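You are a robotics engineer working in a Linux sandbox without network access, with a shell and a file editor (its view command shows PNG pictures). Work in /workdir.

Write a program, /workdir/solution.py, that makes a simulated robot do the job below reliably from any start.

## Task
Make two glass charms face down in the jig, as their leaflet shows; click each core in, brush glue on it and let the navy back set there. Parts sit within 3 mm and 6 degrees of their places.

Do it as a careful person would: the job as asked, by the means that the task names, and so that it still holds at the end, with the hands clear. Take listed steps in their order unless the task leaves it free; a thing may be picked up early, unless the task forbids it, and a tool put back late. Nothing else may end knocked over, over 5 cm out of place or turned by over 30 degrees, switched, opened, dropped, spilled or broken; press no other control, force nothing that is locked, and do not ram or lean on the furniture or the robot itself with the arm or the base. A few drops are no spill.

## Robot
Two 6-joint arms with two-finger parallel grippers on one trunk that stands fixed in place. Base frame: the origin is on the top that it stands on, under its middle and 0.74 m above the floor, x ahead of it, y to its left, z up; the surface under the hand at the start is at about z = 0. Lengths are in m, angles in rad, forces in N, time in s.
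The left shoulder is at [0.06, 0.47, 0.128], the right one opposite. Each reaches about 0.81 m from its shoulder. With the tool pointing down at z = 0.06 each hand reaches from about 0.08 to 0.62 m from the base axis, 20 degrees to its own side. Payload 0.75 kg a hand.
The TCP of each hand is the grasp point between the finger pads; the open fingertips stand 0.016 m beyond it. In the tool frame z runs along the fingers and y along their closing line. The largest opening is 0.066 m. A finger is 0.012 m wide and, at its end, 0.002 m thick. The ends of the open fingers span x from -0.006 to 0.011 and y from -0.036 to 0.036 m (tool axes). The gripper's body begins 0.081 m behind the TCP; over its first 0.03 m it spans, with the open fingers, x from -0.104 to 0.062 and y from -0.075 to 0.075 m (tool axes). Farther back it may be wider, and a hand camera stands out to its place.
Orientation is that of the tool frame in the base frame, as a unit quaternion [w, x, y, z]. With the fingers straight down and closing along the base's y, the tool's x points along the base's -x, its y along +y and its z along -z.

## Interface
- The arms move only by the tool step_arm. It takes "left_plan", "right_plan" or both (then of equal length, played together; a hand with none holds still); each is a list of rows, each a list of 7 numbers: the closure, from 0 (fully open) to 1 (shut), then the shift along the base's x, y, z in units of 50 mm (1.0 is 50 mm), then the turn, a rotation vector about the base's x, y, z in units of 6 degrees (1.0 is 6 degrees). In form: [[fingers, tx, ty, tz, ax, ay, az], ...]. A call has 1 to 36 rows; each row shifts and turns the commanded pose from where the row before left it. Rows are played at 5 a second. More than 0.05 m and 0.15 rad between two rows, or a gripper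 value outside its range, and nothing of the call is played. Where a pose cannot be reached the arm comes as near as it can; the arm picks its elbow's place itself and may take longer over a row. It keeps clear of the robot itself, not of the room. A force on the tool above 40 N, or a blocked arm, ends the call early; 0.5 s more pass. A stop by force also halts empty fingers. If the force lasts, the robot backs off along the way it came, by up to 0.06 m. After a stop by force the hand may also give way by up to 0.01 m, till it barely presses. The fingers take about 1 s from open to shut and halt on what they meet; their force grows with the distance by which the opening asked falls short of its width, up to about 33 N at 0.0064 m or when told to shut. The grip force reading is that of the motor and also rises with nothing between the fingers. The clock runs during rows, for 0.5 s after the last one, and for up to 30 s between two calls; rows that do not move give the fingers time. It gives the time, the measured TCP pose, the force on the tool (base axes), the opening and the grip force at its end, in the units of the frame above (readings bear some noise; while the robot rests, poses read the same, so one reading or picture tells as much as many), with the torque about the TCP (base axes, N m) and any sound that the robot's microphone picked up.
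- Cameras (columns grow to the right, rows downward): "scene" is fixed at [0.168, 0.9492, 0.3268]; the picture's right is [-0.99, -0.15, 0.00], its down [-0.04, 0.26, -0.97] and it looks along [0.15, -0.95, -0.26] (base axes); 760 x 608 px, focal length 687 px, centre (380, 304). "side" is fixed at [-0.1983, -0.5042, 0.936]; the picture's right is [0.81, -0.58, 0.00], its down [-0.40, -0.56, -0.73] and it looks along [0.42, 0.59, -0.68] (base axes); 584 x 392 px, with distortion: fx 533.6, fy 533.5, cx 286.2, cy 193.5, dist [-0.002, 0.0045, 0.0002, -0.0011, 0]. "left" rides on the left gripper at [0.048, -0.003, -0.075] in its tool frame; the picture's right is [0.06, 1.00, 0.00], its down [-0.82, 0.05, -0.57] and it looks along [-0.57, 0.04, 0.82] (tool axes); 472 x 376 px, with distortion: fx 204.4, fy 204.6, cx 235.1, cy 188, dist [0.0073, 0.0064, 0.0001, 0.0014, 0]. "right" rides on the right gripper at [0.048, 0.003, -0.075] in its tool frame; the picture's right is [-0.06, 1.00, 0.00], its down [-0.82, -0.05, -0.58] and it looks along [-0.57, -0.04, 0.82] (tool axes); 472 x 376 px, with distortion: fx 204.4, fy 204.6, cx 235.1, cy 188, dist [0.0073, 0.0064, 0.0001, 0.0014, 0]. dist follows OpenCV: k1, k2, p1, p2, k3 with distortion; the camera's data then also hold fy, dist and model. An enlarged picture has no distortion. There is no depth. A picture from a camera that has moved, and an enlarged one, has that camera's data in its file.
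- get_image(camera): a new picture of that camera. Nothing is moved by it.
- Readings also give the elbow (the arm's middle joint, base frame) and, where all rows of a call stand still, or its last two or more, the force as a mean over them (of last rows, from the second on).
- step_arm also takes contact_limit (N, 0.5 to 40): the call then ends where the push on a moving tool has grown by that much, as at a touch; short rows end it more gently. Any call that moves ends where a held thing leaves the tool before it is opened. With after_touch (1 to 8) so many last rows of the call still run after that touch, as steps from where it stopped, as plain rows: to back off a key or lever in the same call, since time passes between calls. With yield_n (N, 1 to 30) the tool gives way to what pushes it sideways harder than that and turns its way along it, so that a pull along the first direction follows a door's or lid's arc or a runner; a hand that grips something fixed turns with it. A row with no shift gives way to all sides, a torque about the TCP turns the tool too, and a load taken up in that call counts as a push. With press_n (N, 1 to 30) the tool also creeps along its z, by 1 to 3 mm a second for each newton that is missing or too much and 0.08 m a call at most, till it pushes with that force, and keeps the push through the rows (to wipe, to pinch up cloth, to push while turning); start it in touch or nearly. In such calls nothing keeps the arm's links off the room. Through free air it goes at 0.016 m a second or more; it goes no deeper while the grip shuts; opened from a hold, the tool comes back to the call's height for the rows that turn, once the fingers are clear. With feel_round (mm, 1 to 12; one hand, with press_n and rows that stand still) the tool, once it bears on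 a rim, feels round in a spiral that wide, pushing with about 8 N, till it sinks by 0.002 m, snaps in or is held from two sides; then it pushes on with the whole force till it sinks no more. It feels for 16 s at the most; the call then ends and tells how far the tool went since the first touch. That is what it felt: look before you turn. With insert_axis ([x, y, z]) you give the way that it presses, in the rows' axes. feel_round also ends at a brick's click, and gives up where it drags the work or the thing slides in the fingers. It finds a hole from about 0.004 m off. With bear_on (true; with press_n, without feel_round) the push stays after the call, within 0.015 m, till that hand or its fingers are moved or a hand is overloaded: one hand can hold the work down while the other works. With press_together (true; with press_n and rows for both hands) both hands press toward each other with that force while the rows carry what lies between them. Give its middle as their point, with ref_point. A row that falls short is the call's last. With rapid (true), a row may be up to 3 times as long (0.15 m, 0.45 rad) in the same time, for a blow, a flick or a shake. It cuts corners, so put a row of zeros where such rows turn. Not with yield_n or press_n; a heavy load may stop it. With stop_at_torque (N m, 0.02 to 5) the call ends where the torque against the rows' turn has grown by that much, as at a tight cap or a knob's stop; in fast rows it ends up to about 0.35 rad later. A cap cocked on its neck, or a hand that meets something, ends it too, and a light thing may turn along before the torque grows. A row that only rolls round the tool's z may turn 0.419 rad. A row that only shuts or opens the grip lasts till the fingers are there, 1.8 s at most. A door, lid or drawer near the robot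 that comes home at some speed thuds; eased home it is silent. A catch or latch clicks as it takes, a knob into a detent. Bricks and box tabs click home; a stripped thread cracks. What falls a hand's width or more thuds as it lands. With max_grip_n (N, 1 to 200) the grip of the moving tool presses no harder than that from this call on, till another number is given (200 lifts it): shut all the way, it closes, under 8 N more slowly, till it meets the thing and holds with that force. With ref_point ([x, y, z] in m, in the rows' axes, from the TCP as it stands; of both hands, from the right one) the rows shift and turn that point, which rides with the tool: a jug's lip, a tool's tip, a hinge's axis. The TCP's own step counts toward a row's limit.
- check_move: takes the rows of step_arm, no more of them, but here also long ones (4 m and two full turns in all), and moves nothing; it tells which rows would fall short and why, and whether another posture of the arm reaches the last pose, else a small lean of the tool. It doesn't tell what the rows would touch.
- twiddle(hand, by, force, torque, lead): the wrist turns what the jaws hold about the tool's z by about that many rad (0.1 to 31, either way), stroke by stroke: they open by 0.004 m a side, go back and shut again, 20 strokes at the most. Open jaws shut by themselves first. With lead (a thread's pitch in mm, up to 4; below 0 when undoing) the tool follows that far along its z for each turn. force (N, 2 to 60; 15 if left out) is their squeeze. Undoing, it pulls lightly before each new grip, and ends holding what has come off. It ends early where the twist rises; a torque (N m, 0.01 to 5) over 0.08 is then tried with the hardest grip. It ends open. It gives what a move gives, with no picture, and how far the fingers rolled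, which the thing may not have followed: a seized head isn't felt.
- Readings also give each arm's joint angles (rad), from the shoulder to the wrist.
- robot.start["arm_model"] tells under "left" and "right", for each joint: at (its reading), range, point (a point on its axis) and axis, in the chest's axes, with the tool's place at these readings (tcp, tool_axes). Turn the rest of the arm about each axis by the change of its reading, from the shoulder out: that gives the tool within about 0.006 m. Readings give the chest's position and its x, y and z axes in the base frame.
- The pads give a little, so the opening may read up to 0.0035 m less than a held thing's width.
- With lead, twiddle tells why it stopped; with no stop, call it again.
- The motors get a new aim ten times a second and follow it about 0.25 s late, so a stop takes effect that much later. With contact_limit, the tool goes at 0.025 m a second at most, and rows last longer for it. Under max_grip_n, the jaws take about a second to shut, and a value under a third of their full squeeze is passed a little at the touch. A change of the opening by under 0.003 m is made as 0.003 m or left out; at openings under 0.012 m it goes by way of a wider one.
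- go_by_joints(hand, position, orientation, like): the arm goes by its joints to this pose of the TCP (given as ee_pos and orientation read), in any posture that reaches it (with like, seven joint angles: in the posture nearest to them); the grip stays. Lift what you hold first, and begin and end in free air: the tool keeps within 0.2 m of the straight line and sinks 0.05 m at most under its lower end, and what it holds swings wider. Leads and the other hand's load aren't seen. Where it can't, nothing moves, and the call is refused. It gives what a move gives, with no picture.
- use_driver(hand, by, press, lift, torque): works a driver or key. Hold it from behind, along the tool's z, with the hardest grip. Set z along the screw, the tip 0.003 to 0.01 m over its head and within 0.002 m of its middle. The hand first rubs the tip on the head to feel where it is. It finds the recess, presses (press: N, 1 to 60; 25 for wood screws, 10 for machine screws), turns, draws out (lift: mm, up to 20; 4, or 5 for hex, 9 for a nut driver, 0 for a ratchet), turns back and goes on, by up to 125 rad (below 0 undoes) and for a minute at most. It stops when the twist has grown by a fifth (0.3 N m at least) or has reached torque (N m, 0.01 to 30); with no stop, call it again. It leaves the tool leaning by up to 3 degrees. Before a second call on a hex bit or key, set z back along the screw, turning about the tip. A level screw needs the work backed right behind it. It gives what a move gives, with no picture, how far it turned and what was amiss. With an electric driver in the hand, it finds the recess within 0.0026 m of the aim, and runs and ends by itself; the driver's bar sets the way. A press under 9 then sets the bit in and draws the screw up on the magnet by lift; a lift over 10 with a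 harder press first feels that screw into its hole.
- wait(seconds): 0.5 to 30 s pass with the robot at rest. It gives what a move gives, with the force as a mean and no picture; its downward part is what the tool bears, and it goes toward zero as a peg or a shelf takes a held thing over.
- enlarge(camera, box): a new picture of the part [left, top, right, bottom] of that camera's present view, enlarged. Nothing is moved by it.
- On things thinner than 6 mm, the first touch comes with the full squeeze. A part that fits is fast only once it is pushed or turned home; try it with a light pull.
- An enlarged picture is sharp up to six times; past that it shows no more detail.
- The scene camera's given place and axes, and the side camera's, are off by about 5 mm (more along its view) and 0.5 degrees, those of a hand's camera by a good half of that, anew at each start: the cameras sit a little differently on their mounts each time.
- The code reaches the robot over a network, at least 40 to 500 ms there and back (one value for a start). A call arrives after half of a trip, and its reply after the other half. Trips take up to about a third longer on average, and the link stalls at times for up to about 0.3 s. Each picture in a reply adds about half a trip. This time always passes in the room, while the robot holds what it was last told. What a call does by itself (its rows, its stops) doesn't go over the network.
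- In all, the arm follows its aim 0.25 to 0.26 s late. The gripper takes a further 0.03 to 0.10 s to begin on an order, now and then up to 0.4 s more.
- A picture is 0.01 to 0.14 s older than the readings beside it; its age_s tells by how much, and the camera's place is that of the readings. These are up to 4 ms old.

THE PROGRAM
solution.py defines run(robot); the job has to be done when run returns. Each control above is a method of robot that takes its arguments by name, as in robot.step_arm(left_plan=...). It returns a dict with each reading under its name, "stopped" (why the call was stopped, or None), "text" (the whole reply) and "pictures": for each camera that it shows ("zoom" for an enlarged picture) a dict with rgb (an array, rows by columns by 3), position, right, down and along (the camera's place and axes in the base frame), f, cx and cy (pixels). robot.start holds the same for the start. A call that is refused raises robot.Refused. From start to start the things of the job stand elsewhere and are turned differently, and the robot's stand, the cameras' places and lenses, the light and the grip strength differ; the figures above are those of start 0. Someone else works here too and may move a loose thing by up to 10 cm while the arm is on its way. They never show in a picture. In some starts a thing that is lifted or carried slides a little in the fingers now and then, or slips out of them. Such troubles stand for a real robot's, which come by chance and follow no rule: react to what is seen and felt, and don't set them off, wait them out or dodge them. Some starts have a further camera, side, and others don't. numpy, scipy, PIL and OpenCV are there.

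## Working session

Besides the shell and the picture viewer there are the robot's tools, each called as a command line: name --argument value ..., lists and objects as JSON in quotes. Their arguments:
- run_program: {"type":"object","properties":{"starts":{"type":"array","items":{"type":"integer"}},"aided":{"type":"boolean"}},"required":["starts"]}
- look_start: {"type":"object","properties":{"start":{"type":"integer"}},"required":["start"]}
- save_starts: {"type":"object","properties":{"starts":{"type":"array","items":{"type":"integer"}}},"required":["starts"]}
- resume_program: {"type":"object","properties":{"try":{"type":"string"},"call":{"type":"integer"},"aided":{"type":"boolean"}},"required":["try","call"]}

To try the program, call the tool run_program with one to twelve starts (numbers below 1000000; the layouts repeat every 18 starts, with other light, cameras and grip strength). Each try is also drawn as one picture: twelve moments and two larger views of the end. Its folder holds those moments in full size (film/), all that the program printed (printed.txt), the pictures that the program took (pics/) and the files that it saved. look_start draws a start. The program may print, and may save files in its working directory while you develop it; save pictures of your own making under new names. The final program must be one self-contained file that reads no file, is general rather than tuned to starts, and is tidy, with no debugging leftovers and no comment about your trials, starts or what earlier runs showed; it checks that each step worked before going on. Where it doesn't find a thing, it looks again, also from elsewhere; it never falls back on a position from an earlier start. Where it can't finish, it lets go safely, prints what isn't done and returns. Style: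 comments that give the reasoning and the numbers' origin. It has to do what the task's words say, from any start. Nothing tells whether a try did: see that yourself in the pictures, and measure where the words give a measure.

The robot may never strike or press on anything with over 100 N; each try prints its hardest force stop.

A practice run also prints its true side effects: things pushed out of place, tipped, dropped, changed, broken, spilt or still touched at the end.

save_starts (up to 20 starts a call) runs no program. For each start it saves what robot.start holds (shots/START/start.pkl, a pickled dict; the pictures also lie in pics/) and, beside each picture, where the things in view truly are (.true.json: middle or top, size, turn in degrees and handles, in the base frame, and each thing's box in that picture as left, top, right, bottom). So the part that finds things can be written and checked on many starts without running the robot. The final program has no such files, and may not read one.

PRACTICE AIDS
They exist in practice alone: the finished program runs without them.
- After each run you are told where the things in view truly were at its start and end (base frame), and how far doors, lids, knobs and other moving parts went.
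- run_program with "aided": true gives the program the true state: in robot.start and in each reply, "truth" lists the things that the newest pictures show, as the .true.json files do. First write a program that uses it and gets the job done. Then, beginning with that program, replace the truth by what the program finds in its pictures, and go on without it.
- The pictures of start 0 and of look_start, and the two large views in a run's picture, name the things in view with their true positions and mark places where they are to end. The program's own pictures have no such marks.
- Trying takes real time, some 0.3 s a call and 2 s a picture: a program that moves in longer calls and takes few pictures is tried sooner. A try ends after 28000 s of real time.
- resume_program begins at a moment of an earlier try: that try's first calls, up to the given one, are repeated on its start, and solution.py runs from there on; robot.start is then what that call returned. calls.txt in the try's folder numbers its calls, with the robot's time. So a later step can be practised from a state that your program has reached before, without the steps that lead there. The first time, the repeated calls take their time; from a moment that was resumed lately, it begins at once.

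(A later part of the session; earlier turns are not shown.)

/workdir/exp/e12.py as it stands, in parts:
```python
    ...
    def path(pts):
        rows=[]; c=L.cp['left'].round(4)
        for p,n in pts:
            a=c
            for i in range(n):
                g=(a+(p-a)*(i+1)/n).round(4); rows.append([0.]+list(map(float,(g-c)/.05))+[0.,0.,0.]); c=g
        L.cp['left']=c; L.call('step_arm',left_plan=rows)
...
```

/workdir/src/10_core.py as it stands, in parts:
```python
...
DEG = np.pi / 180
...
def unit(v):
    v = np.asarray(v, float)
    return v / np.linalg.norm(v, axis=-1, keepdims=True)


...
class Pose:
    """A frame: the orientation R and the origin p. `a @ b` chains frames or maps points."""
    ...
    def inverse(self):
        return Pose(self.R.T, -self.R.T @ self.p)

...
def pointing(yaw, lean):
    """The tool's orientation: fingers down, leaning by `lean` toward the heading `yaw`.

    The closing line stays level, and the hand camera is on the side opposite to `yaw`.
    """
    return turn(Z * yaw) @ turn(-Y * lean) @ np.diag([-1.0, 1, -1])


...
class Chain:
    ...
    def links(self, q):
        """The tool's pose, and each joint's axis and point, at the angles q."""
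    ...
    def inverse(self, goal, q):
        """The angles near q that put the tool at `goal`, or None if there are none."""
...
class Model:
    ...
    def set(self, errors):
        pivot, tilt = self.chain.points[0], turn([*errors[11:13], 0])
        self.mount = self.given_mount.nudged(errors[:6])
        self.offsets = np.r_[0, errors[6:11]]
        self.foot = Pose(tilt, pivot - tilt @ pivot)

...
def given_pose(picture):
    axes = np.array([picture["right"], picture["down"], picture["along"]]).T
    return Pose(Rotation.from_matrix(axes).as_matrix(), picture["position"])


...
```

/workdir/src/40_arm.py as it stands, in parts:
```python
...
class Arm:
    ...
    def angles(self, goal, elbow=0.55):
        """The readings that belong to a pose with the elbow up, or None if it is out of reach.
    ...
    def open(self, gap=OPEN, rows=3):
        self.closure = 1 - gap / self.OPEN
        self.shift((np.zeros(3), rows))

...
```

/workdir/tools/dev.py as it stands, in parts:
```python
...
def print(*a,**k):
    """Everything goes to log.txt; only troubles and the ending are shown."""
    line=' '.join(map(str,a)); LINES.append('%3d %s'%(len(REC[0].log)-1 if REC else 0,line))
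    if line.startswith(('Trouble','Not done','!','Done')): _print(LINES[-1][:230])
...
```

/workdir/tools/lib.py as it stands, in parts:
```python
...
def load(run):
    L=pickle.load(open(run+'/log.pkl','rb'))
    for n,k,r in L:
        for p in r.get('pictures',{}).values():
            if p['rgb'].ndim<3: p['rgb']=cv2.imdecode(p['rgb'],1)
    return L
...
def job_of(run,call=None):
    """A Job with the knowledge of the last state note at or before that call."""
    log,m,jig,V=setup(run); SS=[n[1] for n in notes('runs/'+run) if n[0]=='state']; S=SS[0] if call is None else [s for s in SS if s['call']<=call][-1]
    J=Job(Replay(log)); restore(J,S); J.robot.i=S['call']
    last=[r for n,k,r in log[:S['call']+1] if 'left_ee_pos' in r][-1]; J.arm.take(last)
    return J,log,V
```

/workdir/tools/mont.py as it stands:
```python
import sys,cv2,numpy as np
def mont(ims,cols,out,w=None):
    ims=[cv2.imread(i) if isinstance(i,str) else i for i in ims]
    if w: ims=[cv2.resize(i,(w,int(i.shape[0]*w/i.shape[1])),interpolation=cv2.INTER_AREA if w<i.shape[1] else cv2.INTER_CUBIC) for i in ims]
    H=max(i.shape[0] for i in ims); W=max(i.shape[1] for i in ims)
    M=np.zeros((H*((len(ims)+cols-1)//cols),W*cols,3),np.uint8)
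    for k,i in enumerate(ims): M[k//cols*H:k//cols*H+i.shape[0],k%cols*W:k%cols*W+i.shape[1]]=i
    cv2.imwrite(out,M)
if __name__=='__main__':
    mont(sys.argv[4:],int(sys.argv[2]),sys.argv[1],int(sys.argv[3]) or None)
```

View /workdir/start0/pics/000_scene.png

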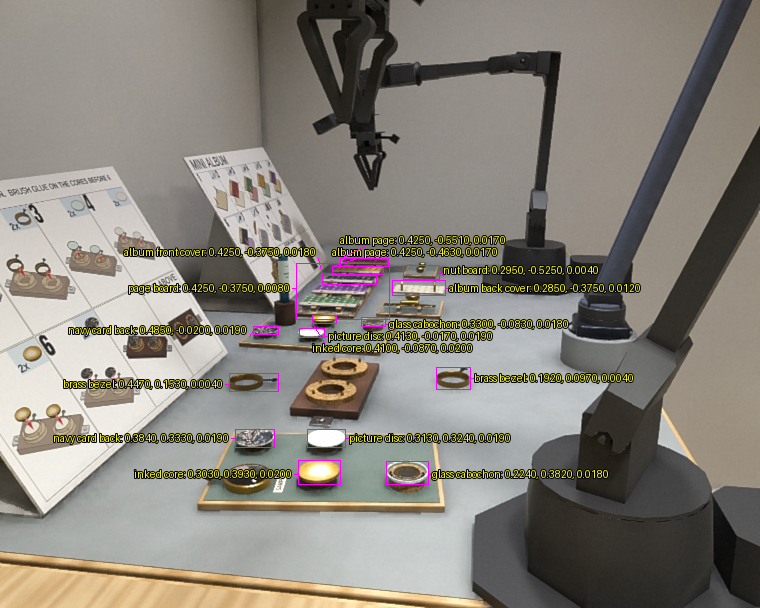

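```bash
cd /workdir && cat tools/endyaw.py; cat tools/drops.py; cat tools/mkres.py; cat exp/all.py exp/rest.py; ls runs | tail -20; ls shots | head -30; python - <<'E'
import json,glob
f=glob.glob('shots/*/pics/000_scene.true.json')[0]; print(f); d=json.load(open(f)); print(json.dumps(d)[:1500])
E
```

```text
from lib import *
# the last true turn of each part on each nest, against -90
for run in sys.argv[1:]:
    log=load(run); out={}
    for n,k,r in log:
        for t in r.get('truth',[]) or []:
            for s,y in((1,.2),(-1,.12)):
                if t['name'][:3] in('bra','gla','pic','ink','nav') and t['tilt']<3 and .019<t['centre'][2]<.03 and not hasattr(t,'x'):
                    out.setdefault('all',[]).append((t['name'][:3],t['centre'],t['yaw']))
    A=out['all']; bez=[c for n,c,y in A if n=='gla'][-40:]; ys=sorted({round(c[1],2) for c in bez})
    lo,hi=min(ys),max(ys); res=[]
    for n in('bra','gla','pic','ink','nav'):
        for y0 in(hi,lo):
            m=[y for nn,c,y in A if nn==n and abs(c[1]-y0)<.012 and abs(c[0]-bez[-1][0])<.02]
            res.append('%+4d'%((m[-1]+90+180)%360-180) if m else '   .')
        res.append(n+' ')
    print(run[5:],' '.join(res),'drops',open(run+'/log.txt').read().count('has left the fingers'))
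from lib import *
# usage: drops.py runs... : each slip with the time since the grip, the move, the hand's place and how the part landed
held_time=0; lifts=0
for run in sys.argv[1:]:
    run=run.replace('runs/','')
    try: log,m,jig,V=setup(run)
    except Exception: continue
    H=lambda r:m.hand(m.chain.refined(read_pose(r,'left'),np.array(r['left_joint angles'])[m.chain.used]))
    grip=None; prev=None; L=open('runs/'+run+'/log.txt').read().split('\n')
    for i,(n,k,r) in enumerate(log):
        if 'left_ee_pos' not in r: continue
        if 'max_grip_n' in k and r['left_finger_gap']>.01: grip=(i,r['time'],k['max_grip_n']); lifts+=1
        elif grip and 'left the tool' in (r.get('stopped') or ''):
            name=[l.split()[1:3] for l in L if l.split()[1:2] in(['bezel'],['glass'],['picture'],['core'],['back']) and l.split()[2] in('1','-1') and int(l.split()[0])<i][-1]
            key={'bezel':'brass','core':'inked','back':'navy'}.get(name[0],name[0]); p=H(r)@FINGERTIPS; out=''
            for n2,k2,r2 in log[i+1:i+30]:
                T=[t for t in r2.get('truth',[]) if t['name'].startswith(key) and r2.get('pictures') and np.linalg.norm((np.array(t['centre'])-p)[:2])<.16]
                if T: out=' '.join('(%d,%d z%d t%d)'%(*np.array(t['centre'])*1e3,t['tilt']) for t in T); break
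            print(run[4:],i,*name,'F',grip[2],'after %.0f s'%(r['time']-grip[1]),r['stopped'][11:17],'of',len(k['left_plan']),'from',((H(prev)@FINGERTIPS)*1e3).round(),'to',(p*1e3).round(),'jig',(jig.p[:2]*1e3).round(),out)
            held_time+=r['time']-grip[1]; grip=None
        elif grip and k.get('left_plan') and k['left_plan'][0][0]<1: held_time+=r['time']-grip[1]; grip=None
        prev=r
print(lifts,round(held_time))
# usage: mkres.py run call exp.py : solution.py that resumes with the knowledge of the last state note at or before that call
from lib import *
run=sys.argv[1]; call=int(sys.argv[2]); log=load('runs/'+run); N=notes('runs/'+run); st=log[0][2]
SS=[n[1] for n in N if n[0]=='state']; print('states at',[s['call'] for s in SS])
S=[s for s in SS if s['call']<=call][-1]
pic={k:(np.asarray(v).tolist() if k!='rgb' else None) for k,v in st['pictures']['left'].items()}
head={'arm_model':st['arm_model'],'chest position':st['chest position'],'pictures':{'left':pic}}
txt=f'''
STATE={S!r}
HEAD={head!r}
def resumed(robot):
    HEAD['pictures']['left']['rgb']=np.zeros((376,472,3),np.uint8)
    r=robot.start if 'left_ee_pos' in robot.start else robot._r.wait(seconds=.5)
    robot.start={{**r,**HEAD}}; robot.log[0]=('start',{{}},robot.start)
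    J=Job(robot); restore(J,STATE)
    robot.notes+=[('cal',np.array(STATE['cal']),J.jig.R,J.jig.p)]
    return J
'''
open('exp/_head.py','w').write(txt); os.system('./mk.sh exp/_head.py '+' '.join(sys.argv[3:]))
print('resume at call',S['call'],S['stacks'])
def experiment(robot):
    J=Job(robot); J.carry_out(); print('! time',round(J.arm.reply['time']))
def experiment(robot):
    J=resumed(robot); steps=J.steps()[1:]
    first=next(i for i,s in enumerate(steps) if s[0]==FIRST); J.steps=lambda:steps[first:first+COUNT]
    if J.arm.hand.p[2]<.06: J.arm.rise(HOVER)
    J.carry_out()
077_start63
077_start64
077_start65
078_start54
079_start54
079_start58
079_start71
079_start72
080_start25
080_start37
080_start41
080_start45
080_start48
080_start54
080_start58
080_start72
081_start72
082_start72
083_start72
084_start41
0
1
10
11
12
13
14
15
16
17
2
3
4
5
6
7
8
9
shots/3/pics/000_scene.true.json
{"time_s": 0.0, "things": [{"name": "brass bezel", "centre": [0.108, 0.164, 0.004], "size": [0.043, 0.062, 0.008], "yaw": -178.0, "tilt": 0, "foot_top_z": [0.0, 0.008], "box": [444, 365, 481, 396]}, {"name": "glass cabochon", "centre": [0.207, 0.392, 0.018], "size": [0.038, 0.038, 0.007], "yaw": -69.0, "tilt": 0, "foot_top_z": [0.014, 0.021], "box": [406, 486, 451, 516]}, {"name": "picture disc", "centre": [0.307, 0.355, 0.019], "size": [0.038, 0.038, 0.001], "yaw": -69.0, "tilt": 0, "foot_top_z": [0.018, 0.019], "box": [286, 477, 329, 505]}, {"name": "navy card back", "centre": [0.374, 0.381, 0.019], "size": [0.038, 0.038, 0.001], "yaw": -69.0, "tilt": 0, "foot_top_z": [0.018, 0.019], "box": [207, 504, 254, 536]}, {"name": "brass bezel", "centre": [0.411, 0.147, 0.004], "size": [0.043, 0.062, 0.008], "yaw": -1.0, "tilt": 0, "foot_top_z": [0.0, 0.008], "box": [174, 382, 214, 412]},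 {"name": "glass cabochon", "centre": [0.235, -0.088, 0.018], "size": [0.038, 0.038, 0.007], "yaw": -74.0, "tilt": 0, "foot_top_z": [0.014, 0.021], "box": [310, 289, 336, 301]}, {"name": "picture disc", "centre": [0.293, 0.002, 0.019], "size": [0.038, 0.038, 0.001], "yaw": -74.0, "tilt": 0, "foot_top_z": [0.018, 0.019], "box": [274, 318, 303, 331]}, {"name": "navy card back", "centre": [0.362, 0.021, 0.019], "size": [0.038, 0.038, 0.001], "yaw": -74.0, "tilt": 0, "foot_top_z": [0.018, 0.019], "box": [220, 329, 250, 343]}, {"name": "inked core", "centre": [0.281, 0.421, 0.02], "size": [0.038, 0.038, 
```

```bash
cd /workdir && ls runs | head -12; ls runs/001*/ runs/001*/pics | head -60; ls view | head -50; ls exp
```

```text
002_start1
003_start4
003_start6
004_start0
005_start0
006_start3
007_start6
008_start0
008_start1
008_start14
008_start6
009_start0
3.png
9.png
a.png
b.png
b1.png
cal0.pkl
cal0.png
cal1.pkl
cal1.png
cal14.pkl
cal14.png
cal6.pkl
cal6.png
cal_008_start0.pkl
cal_008_start0.png
cal_008_start1.pkl
cal_008_start1.png
cal_008_start14.pkl
cal_008_start14.png
cal_008_start6.pkl
cal_008_start6.png
cal_009_start0.pkl
cal_009_start0.png
cal_009_start6.pkl
cal_009_start6.png
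insp.pkl
ring.pkl
scenes0.png
scenes1.png
x0.pkl
yaw.png
yawbez.pkl
yawsrc.pkl
_head.py
_p.py
_t.py
all.py
b1.py
b2.py
b3.py
b4.py
b5.py
base.py
c1.py
creep.py
e1.py
e10.py
e11.py
e12.py
e2.py
e3.py
e4.py
e5.py
e6.py
e7.py
e8.py
e9.py
f1.py
f2.py
f3.py
f4.py
f5.py
f6.py
f7.py
f8.py
f9.py
flip.py
g1.py
glue0.py
glue0r.py
glue1.py
glue2.py
glue3.py
glue4.py
glue4r.py
glue5.py
glue6.py
h1.py
h2.py
h3.py
hung.py
p1.py
p2.py
p3.py
p4.py
probe54.py
rest.py
roll.py
shear.py
skew.py
wedge.pyls: cannot access 'runs/001*/': No such file or directory
ls: cannot access 'runs/001*/pics': No such file or directory
```

```bash
cd /workdir && ls pics | head; for r in runs/002_start1 runs/003_start4 runs/004_start0; do echo $r; ls $r; ls $r/pics | head -30; done; cat exp/e1.py exp/e2.py | head -60
```

```text
runs/002_start1
pics
000_left.json
000_left.png
000_right.json
000_right.png
000_scene.json
000_scene.png
000_side.json
000_side.png
runs/003_start4
calls.txt
film
film.png
pics
printed.txt
solution.py
000_left.json
000_left.png
000_right.json
000_right.png
000_scene.json
000_scene.png
000_side.json
000_side.png
001_zoom.json
001_zoom.png
002_zoom.json
002_zoom.png
003_zoom.json
003_zoom.png
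004_zoom.json
004_zoom.png
005_zoom.json
005_zoom.png
runs/004_start0
calls.txt
film
film.png
log.pkl
pics
printed.txt
solution.py
000_left.json
000_left.png
000_right.json
000_right.png
000_scene.json
000_scene.png
000_side.json
000_side.png
004_left.json
004_left.png
008_zoom.json
008_zoom.png
052_zoom.json
052_zoom.png
054_zoom.json
054_zoom.png
055_zoom.json
055_zoom.png
056_zoom.json
056_zoom.png
def run(robot):
    L=Log(robot)
    try:
        r=L.move([0.28,0.2,0.2],ori(0,0)); print(r['text']); print(r.keys())
        L.move([0.28,0.2,0.2]); L.move([0.28,0.2,0.2],hold=3)
        r=L.call('get_image',camera='left'); print(r['text'],r.keys())
        L.move([0.28,0.0,0.2],ori(0,0))
        L.move([0.28,0.17,0.1],ori(0,0))
        r=L.call('enlarge',camera='left',box=[118,50,354,238]); print(r['text'],r.keys(),{k:v for k,v in r['pictures']['zoom'].items() if k!='rgb'})
        for ax in range(3):
            for sgn in (1,-1):
                for i in range(6):
                    d=np.zeros(3); d[ax]=sgn*0.001
                    L.move(L.cp['left']+d)
        L.move([0.28,0.17,0.1],f=0.42,hold=5)
        r=L.call('enlarge',camera='left',box=[157,90,313,214])
        L.move([0.28,0.17,0.1],f=1.0,hold=5)
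        r=L.call('enlarge',camera='left',box=[196,120,275,183])
        p=robot.start['pictures']['scene']
        d=np.array(L.last['left_ee_pos'])-p['position']; z=d@p['along']; u=p['cx']+p['f']*(d@p['right'])/z; v=p['cy']+p['f']*(d@p['down'])/z
        L.call('enlarge',camera='scene',box=[int(u-63),int(v-70),int(u+63),int(v+31)])
        L.call('enlarge',camera='scene',box=[int(u-190),int(max(0,v-250)),int(u+190),int(v+54)])
        r=L.call('check_move',left_plan=[[0,4,-5,-1,0,0,0]]); print(r)
    finally:
        L.save()
def run(robot):
    L=Log(robot); K=Kin(robot.start)
    try:
        L.move([0.28,0.17,0.1],ori(-45,20),show=False)
        for i in range(4): L.call('wait',seconds=1.0)
        for i in range(4): L.move(L.cp['left'],show=False)
        q0=K.ik(L.cp['left'],L.cR['left'],K.meas(L.last))
        for j in (0,1,2,4):
            for a in list(range(2,25,2))+list(range(22,-25,-2))+list(range(-22,1,2)):
                q=q0.copy(); q[j]+=a*1e-3
                L.move(*K.fk(q),show=False,hold=1)
    finally:
        L.save()
```

```bash
cd /workdir && python - <<'E'
import cv2,glob,sys
sys.path.insert(0,'tools')
from mont import mont
ims=[cv2.imread(f) for f in sorted(glob.glob('runs/003_start4/pics/00[1-5]_zoom.png'))]
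print([i.shape for i in ims])
mont([cv2.resize(i,(640,512)) for i in ims],3,'view/a.png')
E
```

```text
[(608, 760, 3), (608, 760, 3), (608, 760, 3), (608, 760, 3), (608, 760, 3)]
```

View /workdir/view/a.png

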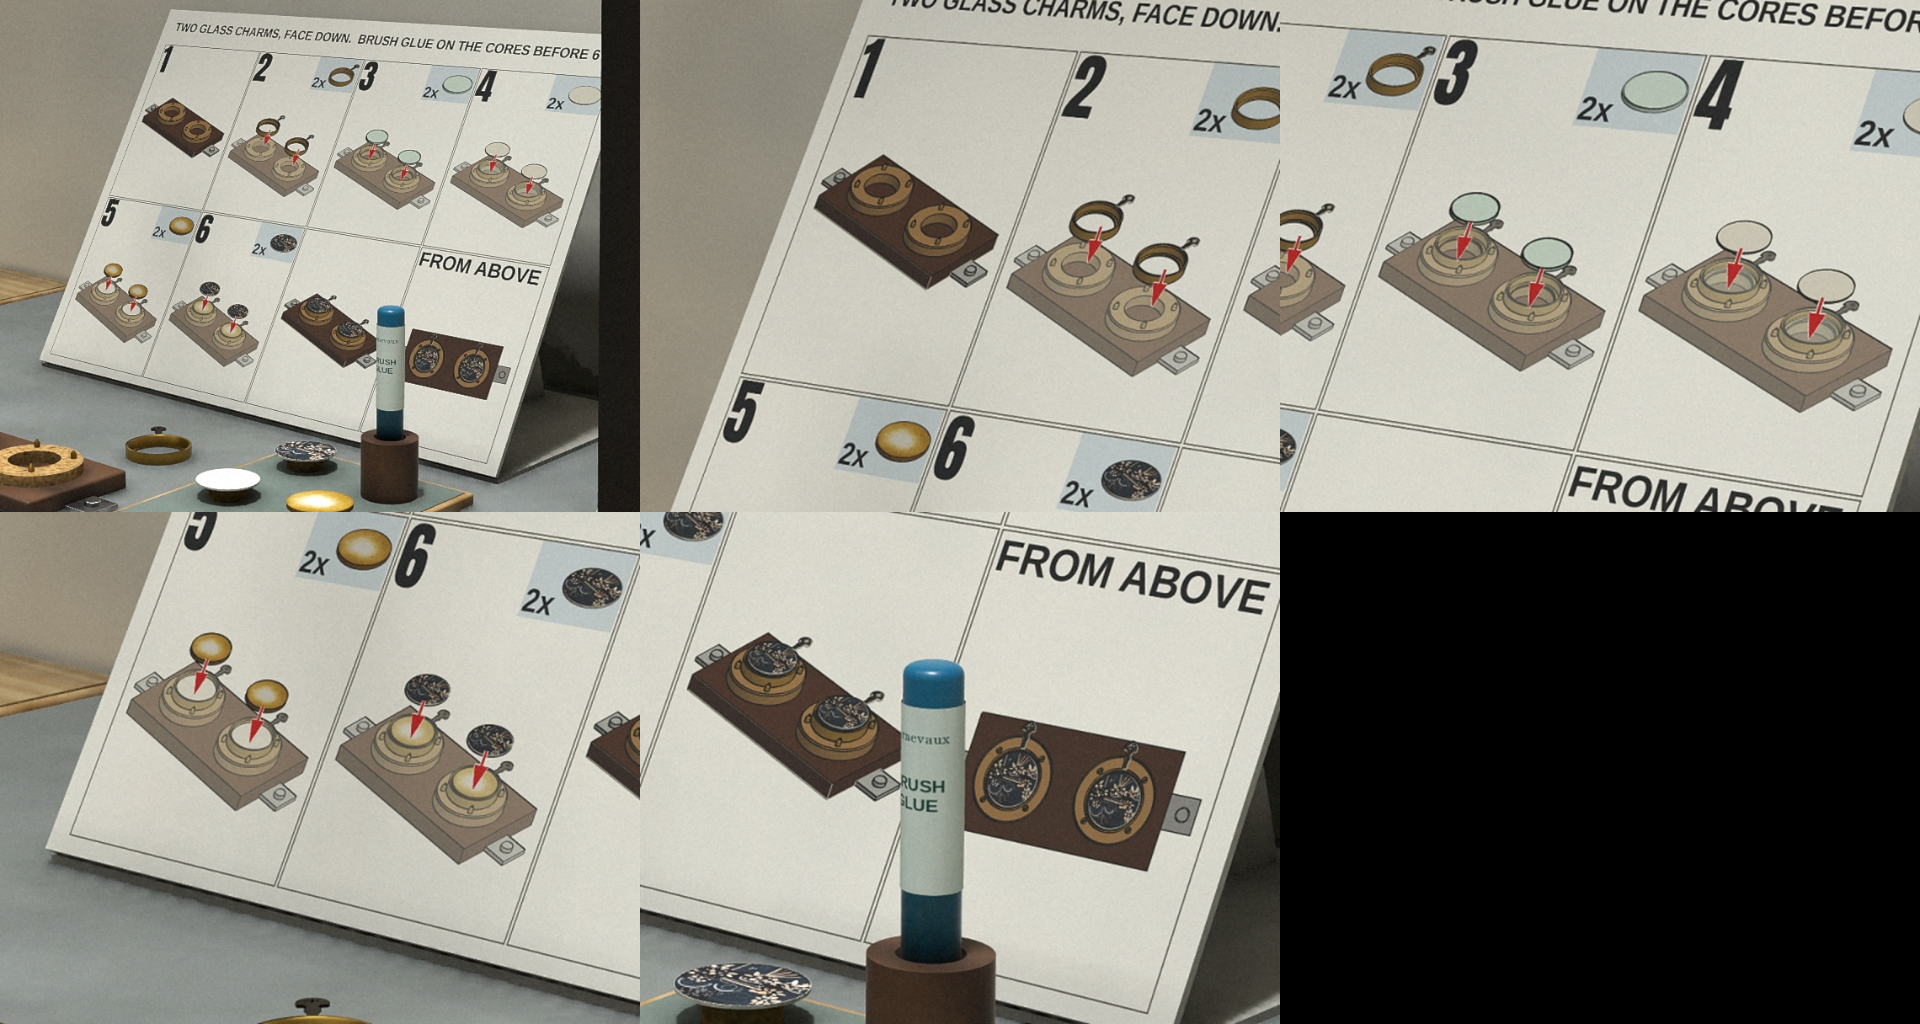

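```bash
cd /workdir && python - <<'E'
import glob,re,collections
C=collections.Counter(); n=0; ends=collections.Counter()
for d in sorted(glob.glob('runs/0[5-8]*_start*')):
    try: t=open(d+'/log.txt').read()
    except: continue
    if ' cal ' not in t[:3000]: continue
    n+=1; last=None; seen=set()
    for l in t.split('\n'):
        w=l.split()
        if len(w)>2 and w[1] in('bezel','glass','picture','core','back') and w[2] in('1','-1'): last=w[1]
        if 'standing' in l: last='brush'
        if 'has left the fingers' in l: C[last]+=1
        if 'Not done' in l or 'Done' in l: ends[l[4:90]]+=1
print(n,C)
for k,v in ends.most_common(): print(v,k)
E
cat runs/077_start*/printed.txt | cut -c1-150 | sort | uniq -c | sort -rn | head -30
python - <<'E'
import json,glob,numpy as np
np.set_printoptions(precision=2,suppress=True,linewidth=200)
seen={}
for f in glob.glob('/workdir/runs/*/pics/000_scene.json'):
    s=int(f.split('start')[1].split('/')[0]); d=json.load(open(f))
    seen[s]=d
for s in sorted(seen): d=seen[s]; print(s,np.array(d['position']),np.array(d['along']),round(d['f']),'dist' in d, end=' | ' if s%2==0 else '\n')
E
```

```text
52 Counter({'picture': 14, 'glass': 7, 'core': 5, 'back': 4, 'bezel': 3})
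43 Done: both charms are made.
1 Not done, because the right back is nowhere to be seen: laying the right back, letting
1 Not done, because there is no room to slide a disc: laying the left picture, laying th
1 Not done, because the left glass can't be taken where it lies: laying the left glass, 
1 Not done, because the right glass is wedged in its bezel: laying the right glass, layi
1 Not done, because the right picture can't be taken where it lies: laying the right pic
1 Not done, because the left back didn't lie right: laying the left back, laying the rig
1 Not done, because the right glass is nowhere to be seen: laying the right glass, layin
1 Not done, because the left glass isn't where it was: laying the left glass, laying the
     11 Done: both charms are made.
      9 Trouble: the hand doesn't come to rest at its place.
      4 Trouble: the held thing has left the fingers.
      1 Trouble: the left bezel lies askew.
      1 Trouble: the left bezel isn't down between the pins.
      1 Trouble: the hand rests on something.
      1 Not done, because the hand doesn't come to rest at its place: gluing the left core, gluing the right core, putting the brush back, laying the left bac
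0 [0.17 0.95 0.33] [ 0.15 -0.95 -0.26] 687 False | 1 [-0.41 -0.7   0.41] [ 0.72  0.64 -0.26] 670 False
2 [0.03 0.85 0.49] [ 0.27 -0.84 -0.47] 648 False | 3 [0.35 0.9  0.43] [-0.19 -0.9  -0.39] 744 False
4 [-0.36 -0.7   0.37] [ 0.71  0.68 -0.18] 604 False | 5 [-0.06  0.89  0.49] [ 0.32 -0.84 -0.43] 830 False
6 [0.57 0.74 0.51] [-0.42 -0.74 -0.52] 806 False | 7 [-0.13  1.19  0.51] [ 0.33 -0.88 -0.33] 835 False
8 [-0.12  1.16  0.63] [ 0.33 -0.83 -0.44] 835 False | 9 [0.1  0.84 0.41] [ 0.24 -0.9  -0.37] 749 False
10 [-0.35 -0.71  0.56] [ 0.65  0.67 -0.36] 644 False | 11 [-0.29 -0.72  0.52] [ 0.64  0.68 -0.35] 664 False
12 [0.04 0.97 0.38] [ 0.28 -0.91 -0.31] 809 False | 13 [0.25 0.98 0.42] [-0.   -0.94 -0.35] 804 False
14 [0.14 0.9  0.4 ] [ 0.1  -0.93 -0.34] 800 False | 15 [-0.41 -0.65  0.57] [ 0.69  0.62 -0.37] 602 False
16 [-0.38 -0.71  0.33] [ 0.71  0.69 -0.15] 603 False | 17 [-0.43 -0.69  0.47] [ 0.7   0.66 -0.28] 603 False
18 [-0.47 -0.69  0.4 ] [ 0.77  0.6  -0.21] 696 False | 19 [0.06 0.93 0.37] [ 0.26 -0.91 -0.31] 778 False
20 [0.11 0.93 0.39] [ 0.16 -0.93 -0.34] 643 False | 21 [0.34 0.91 0.38] [-0.18 -0.93 -0.33] 754 False
22 [-0.01  1.2   0.48] [ 0.24 -0.92 -0.31] 835 False | 23 [-0.43 -0.63  0.54] [ 0.71  0.61 -0.36] 588 False
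24 [-0.38 -0.69  0.32] [ 0.73  0.66 -0.16] 628 False | 25 [-0.17  1.17  0.48] [ 0.38 -0.87 -0.3 ] 835 False
26 [-0.02  0.85  0.49] [ 0.33 -0.8  -0.5 ] 835 False | 27 [-0.33 -0.72  0.43] [ 0.67  0.69 -0.26] 629 False
28 [-0.56 -0.65  0.51] [ 0.66  0.68 -0.3 ] 835 False | 29 [0.03 0.9  0.47] [ 0.28 -0.85 -0.44] 730 False
30 [-0.45 -0.69  0.45] [ 0.74  0.61 -0.27] 689 False | 31 [-0.51 -0.64  0.43] [ 0.77  0.58 -0.26] 637 False
32 [0.01 0.86 0.48] [ 0.28 -0.86 -0.43] 751 False | 33 [-0.41 -0.66  0.56] [ 0.69  0.63 -0.37] 602 False
34 [0.06 0.91 0.43] [ 0.22 -0.89 -0.41] 717 False | 35 [-0.43  1.52  0.71] [ 0.39 -0.84 -0.37] 835 False
36 [-0.15  1.2   0.57] [ 0.36 -0.86 -0.36] 835 False | 37 [-0.39 -0.67  0.54] [ 0.72  0.58 -0.38] 715 False
38 [-0.02  1.15  0.69] [ 0.23 -0.81 -0.53] 835 False | 39 [-0.47 -0.67  0.48] [ 0.72  0.63 -0.29] 603 False
40 [-0.03  0.83  0.44] [ 0.36 -0.85 -0.39] 766 False | 41 [-0.02  0.93  0.33] [ 0.26 -0.94 -0.24] 802 False
42 [-0.36 -0.66  0.49] [ 0.7   0.63 -0.33] 624 False | 43 [0.11 0.91 0.35] [ 0.2  -0.93 -0.3 ] 740 False
44 [-0.39 -0.61  0.47] [ 0.75  0.58 -0.31] 619 False | 45 [-0.35 -0.71  0.44] [ 0.68  0.68 -0.27] 633 False
46 [-0.09  1.21  0.66] [ 0.22 -0.85 -0.48] 835 False | 47 [-0.15  0.83  0.5 ] [ 0.46 -0.74 -0.48] 835 False
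48 [-0.49 -0.65  0.46] [ 0.77  0.57 -0.29] 678 False | 49 [0.1  0.93 0.41] [ 0.1  -0.91 -0.4 ] 777 False
50 [-0.43 -0.59  0.57] [ 0.74  0.55 -0.39] 620 False | 51 [-0.39 -0.7   0.49] [ 0.68  0.67 -0.3 ] 603 False
52 [-0.35 -0.7   0.44] [ 0.68  0.68 -0.27] 605 False | 53 [-0.06  0.87  0.54] [ 0.29 -0.81 -0.5 ] 729 False
54 [0.2  0.95 0.33] [ 0.11 -0.96 -0.27] 696 False | 55 [-0.43 -0.7   0.36] [ 0.75  0.63 -0.21] 668 False
56 [-0.53 -0.58  0.56] [ 0.64  0.68 -0.35] 835 False | 57 [-0.26  1.15  0.61] [ 0.36 -0.83 -0.42] 835 False
58 [-0.35 -0.65  0.51] [ 0.7   0.63 -0.32] 598 False | 59 [-0.02  0.84  0.5 ] [ 0.32 -0.82 -0.47] 764 False
60 [-0.02  0.82  0.37] [ 0.39 -0.87 -0.31] 785 False | 61 [-0.27 -0.71  0.49] [ 0.66  0.68 -0.32] 680 False
62 [-0.3  -0.71  0.43] [ 0.68  0.68 -0.26] 648 False | 63 [0.27 0.81 0.52] [-0.04 -0.85 -0.53] 736 False
64 [0.03 0.94 0.33] [ 0.2  -0.94 -0.26] 784 False | 65 [-0.    0.86  0.54] [ 0.34 -0.77 -0.54] 802 False
71 [-0.45 -0.65  0.53] [ 0.71  0.62 -0.33] 604 False
72 [0.11 0.95 0.46] [ 0.25 -0.87 -0.42] 835 False | 
```

```bash
cd /workdir && rm -rf src_bak5 && cp -r src src_bak5 && cat > tools/showik.py <<'E'
from lib import *
import json
J,log,V=job_of('080_start25'); arm=J.arm
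print(np.degrees(arm.chain.low),np.degrees(arm.chain.high)); print(arm.chain.points*1e3, arm.chain.at); print(J.jig.p,[b.p for b in J.boards.values()],J.leaflet.p)
seen={}
for f in glob.glob('/workdir/runs/*/pics/000_scene.json'):
    seen[int(f.split('start')[1].split('/')[0])]=json.load(open(f))
def seg(a,b,c,d):
    P=np.linspace(a,b,60)[:,None]; Q=np.linspace(c,d,20)[None]; return np.linalg.norm(P-Q,axis=-1).min()
for s in sorted(seen)[:36]:
    d=seen[s]; cam=given_pose(d); out=[]
    for x,y in product((.2,.28),(.05,.15,.25,.35,.45)):
        p=np.array([x,y,.15]); ray=unit(cam.p-p); l=cam.inverse()@p; uv=np.array([d['cx'],d['cy']])+d['f']*l[:2]/l[2]
        ok=(uv>40).all() and (uv<np.array([720,568])).all(); best='  .   '
        for off in(30,45,55):
            R=pointing(np.arctan2(ray[1],ray[0]),np.arccos(-ray[2])-off*DEG); q=arm.angles(Pose(R,p))
            if q is not None and ok:
                _,_,pts=arm.chain.links(q); dist=min(seg(p+.03*ray,cam.p,a,b) for a,b in zip(pts[:4],pts[1:5]))
                best='%2d/%3d'%(off,dist*1e3); break
        out.append(best)
    print('%2d'%s,cam.p,' '.join(out))
E
python tools/showik.py
```

```text
[-175. -104.    2. -175. -105. -175.] [175.  70. 178. 175. 126. 175.]
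[[ 60.2 470.2  80. ]
 [ 60.2 470.2 128. ]
 [ 55.4 473.7 433.8]
 [211.2 360.3 487.5]
 [289.2 303.6 514.3]
 [288.1 304.  409.6]] [ 0.63 -0.22  1.51  0.    1.85  0.63]
[0.28 0.16 0.  ] [array([ 0.28,  0.4 , -0.  ]), array([ 0.27, -0.04,  0.  ])] [0.47 0.19 0.  ]
 0 [0.17 0.95 0.33]   .    55/107 45/115 30/121 30/132   .      .    45/154 30/168 30/190
 1 [-0.41 -0.7   0.41] 30/227 30/227 30/226 30/190 30/129 30/227 30/227 30/224 30/216 30/184
 2 [0.03 0.85 0.49]   .      .      .    55/ 81 45/109   .      .      .    55/117 45/146
 3 [0.35 0.9  0.43]   .      .    45/158 30/149 30/144   .      .    45/182 30/191 30/204
 4 [-0.36 -0.7   0.37] 30/227 30/227 30/227 30/191 30/132 30/227 30/227 30/225 30/219 30/188
 5 [-0.06  0.89  0.49]   .      .      .      .    45/ 99   .      .      .    55/100 45/135
 6 [0.57 0.74 0.51]   .    55/185 30/187 30/174 45/158   .    55/184 30/190 30/206 45/218
 7 [-0.13  1.19  0.51]   .      .      .    45/ 78 30/110   .      .      .    45/125 30/158
 8 [-0.12  1.16  0.63]   .      .      .    45/ 75 30/106   .      .      .    55/121 45/157
 9 [0.1  0.84 0.41]   .      .    55/ 85 45/ 99 30/117   .      .      .    45/137 45/166
10 [-0.35 -0.71  0.56] 30/226 30/226 30/225 30/189 30/129 30/226 30/226 30/222 30/214 30/183
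11 [-0.29 -0.72  0.52] 30/226 30/226 30/226 30/191 30/131 30/226 30/226 30/224 30/216 30/188
12 [0.04 0.97 0.38]   .      .    55/ 77 45/ 95 30/118   .      .    55/116 45/140 30/166
13 [0.25 0.98 0.42]   .      .    45/131 30/132 30/136   .      .    55/175 30/180 30/196
14 [0.14 0.9  0.4 ]   .      .    55/102 45/113 30/125   .      .    55/138 45/156 30/175
15 [-0.41 -0.65  0.57] 30/226 30/226 30/224 30/186 30/126 30/226 30/225 30/220 30/211 30/177
16 [-0.38 -0.71  0.33] 30/227 30/227 30/227 30/191 30/131 30/227 30/227 30/226 30/219 30/189
17 [-0.43 -0.69  0.47] 30/227 30/227 30/226 30/188 30/127 30/227 30/226 30/223 30/214 30/181
18 [-0.47 -0.69  0.4 ] 30/227 30/227 30/226 30/188 30/126 30/227 30/226 30/223 30/215 30/180
19 [0.06 0.93 0.37]   .      .    55/ 82 45/ 99 30/119   .      .    55/120 45/142 30/167
20 [0.11 0.93 0.39]   .      .    55/ 95 45/109 30/124   .      .    55/132 45/153 30/173
21 [0.34 0.91 0.38]   .    55/159 45/160 30/150 30/145   .      .    45/186 30/195 30/208
22 [-0.01  1.2   0.48]   .      .    55/ 79 45/ 98 30/121   .      .    55/122 45/148 30/174
23 [-0.43 -0.63  0.54] 30/226 30/227 30/224 30/185 30/125 30/226 30/224 30/220 30/211 30/176
24 [-0.38 -0.69  0.32] 30/227 30/227 30/227 30/191 30/131 30/227 30/227 30/226 30/219 30/188
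25 [-0.17  1.17  0.48]   .      .      .    55/ 72 30/106   .      .    55/ 84 45/116 30/152
26 [-0.02  0.85  0.49]   .      .      .      .    45/102   .      .      .    55/105 45/137
27 [-0.33 -0.72  0.43] 30/226 30/226 30/227 30/191 30/131 30/227 30/227 30/225 30/218 30/189
28 [-0.56 -0.65  0.51] 30/227 30/227 30/224 30/183 30/120 30/225 30/224 30/219 30/210 30/169
29 [0.03 0.9  0.47]   .      .      .    45/ 86 30/110   .      .      .    55/128 45/157
30 [-0.45 -0.69  0.45] 30/227 30/227 30/226 30/188 30/127 30/227 30/226 30/223 30/215 30/180
31 [-0.51 -0.64  0.43] 30/227 30/227 30/225 30/185 30/123 30/226 30/225 30/221 30/213 30/174
32 [0.01 0.86 0.48]   .      .      .    55/ 77 30/102   .      .      .    55/114 45/144
33 [-0.41 -0.66  0.56] 30/226 30/226 30/224 30/186 30/126 30/226 30/225 30/220 30/211 30/177
34 [0.06 0.91 0.43]   .      .    55/ 78 45/ 95 30/116   .      .      .    45/135 45/166
35 [-0.43  1.52  0.71]   .      .      .      .    30/101   .      .      .    55/109 45/153
```

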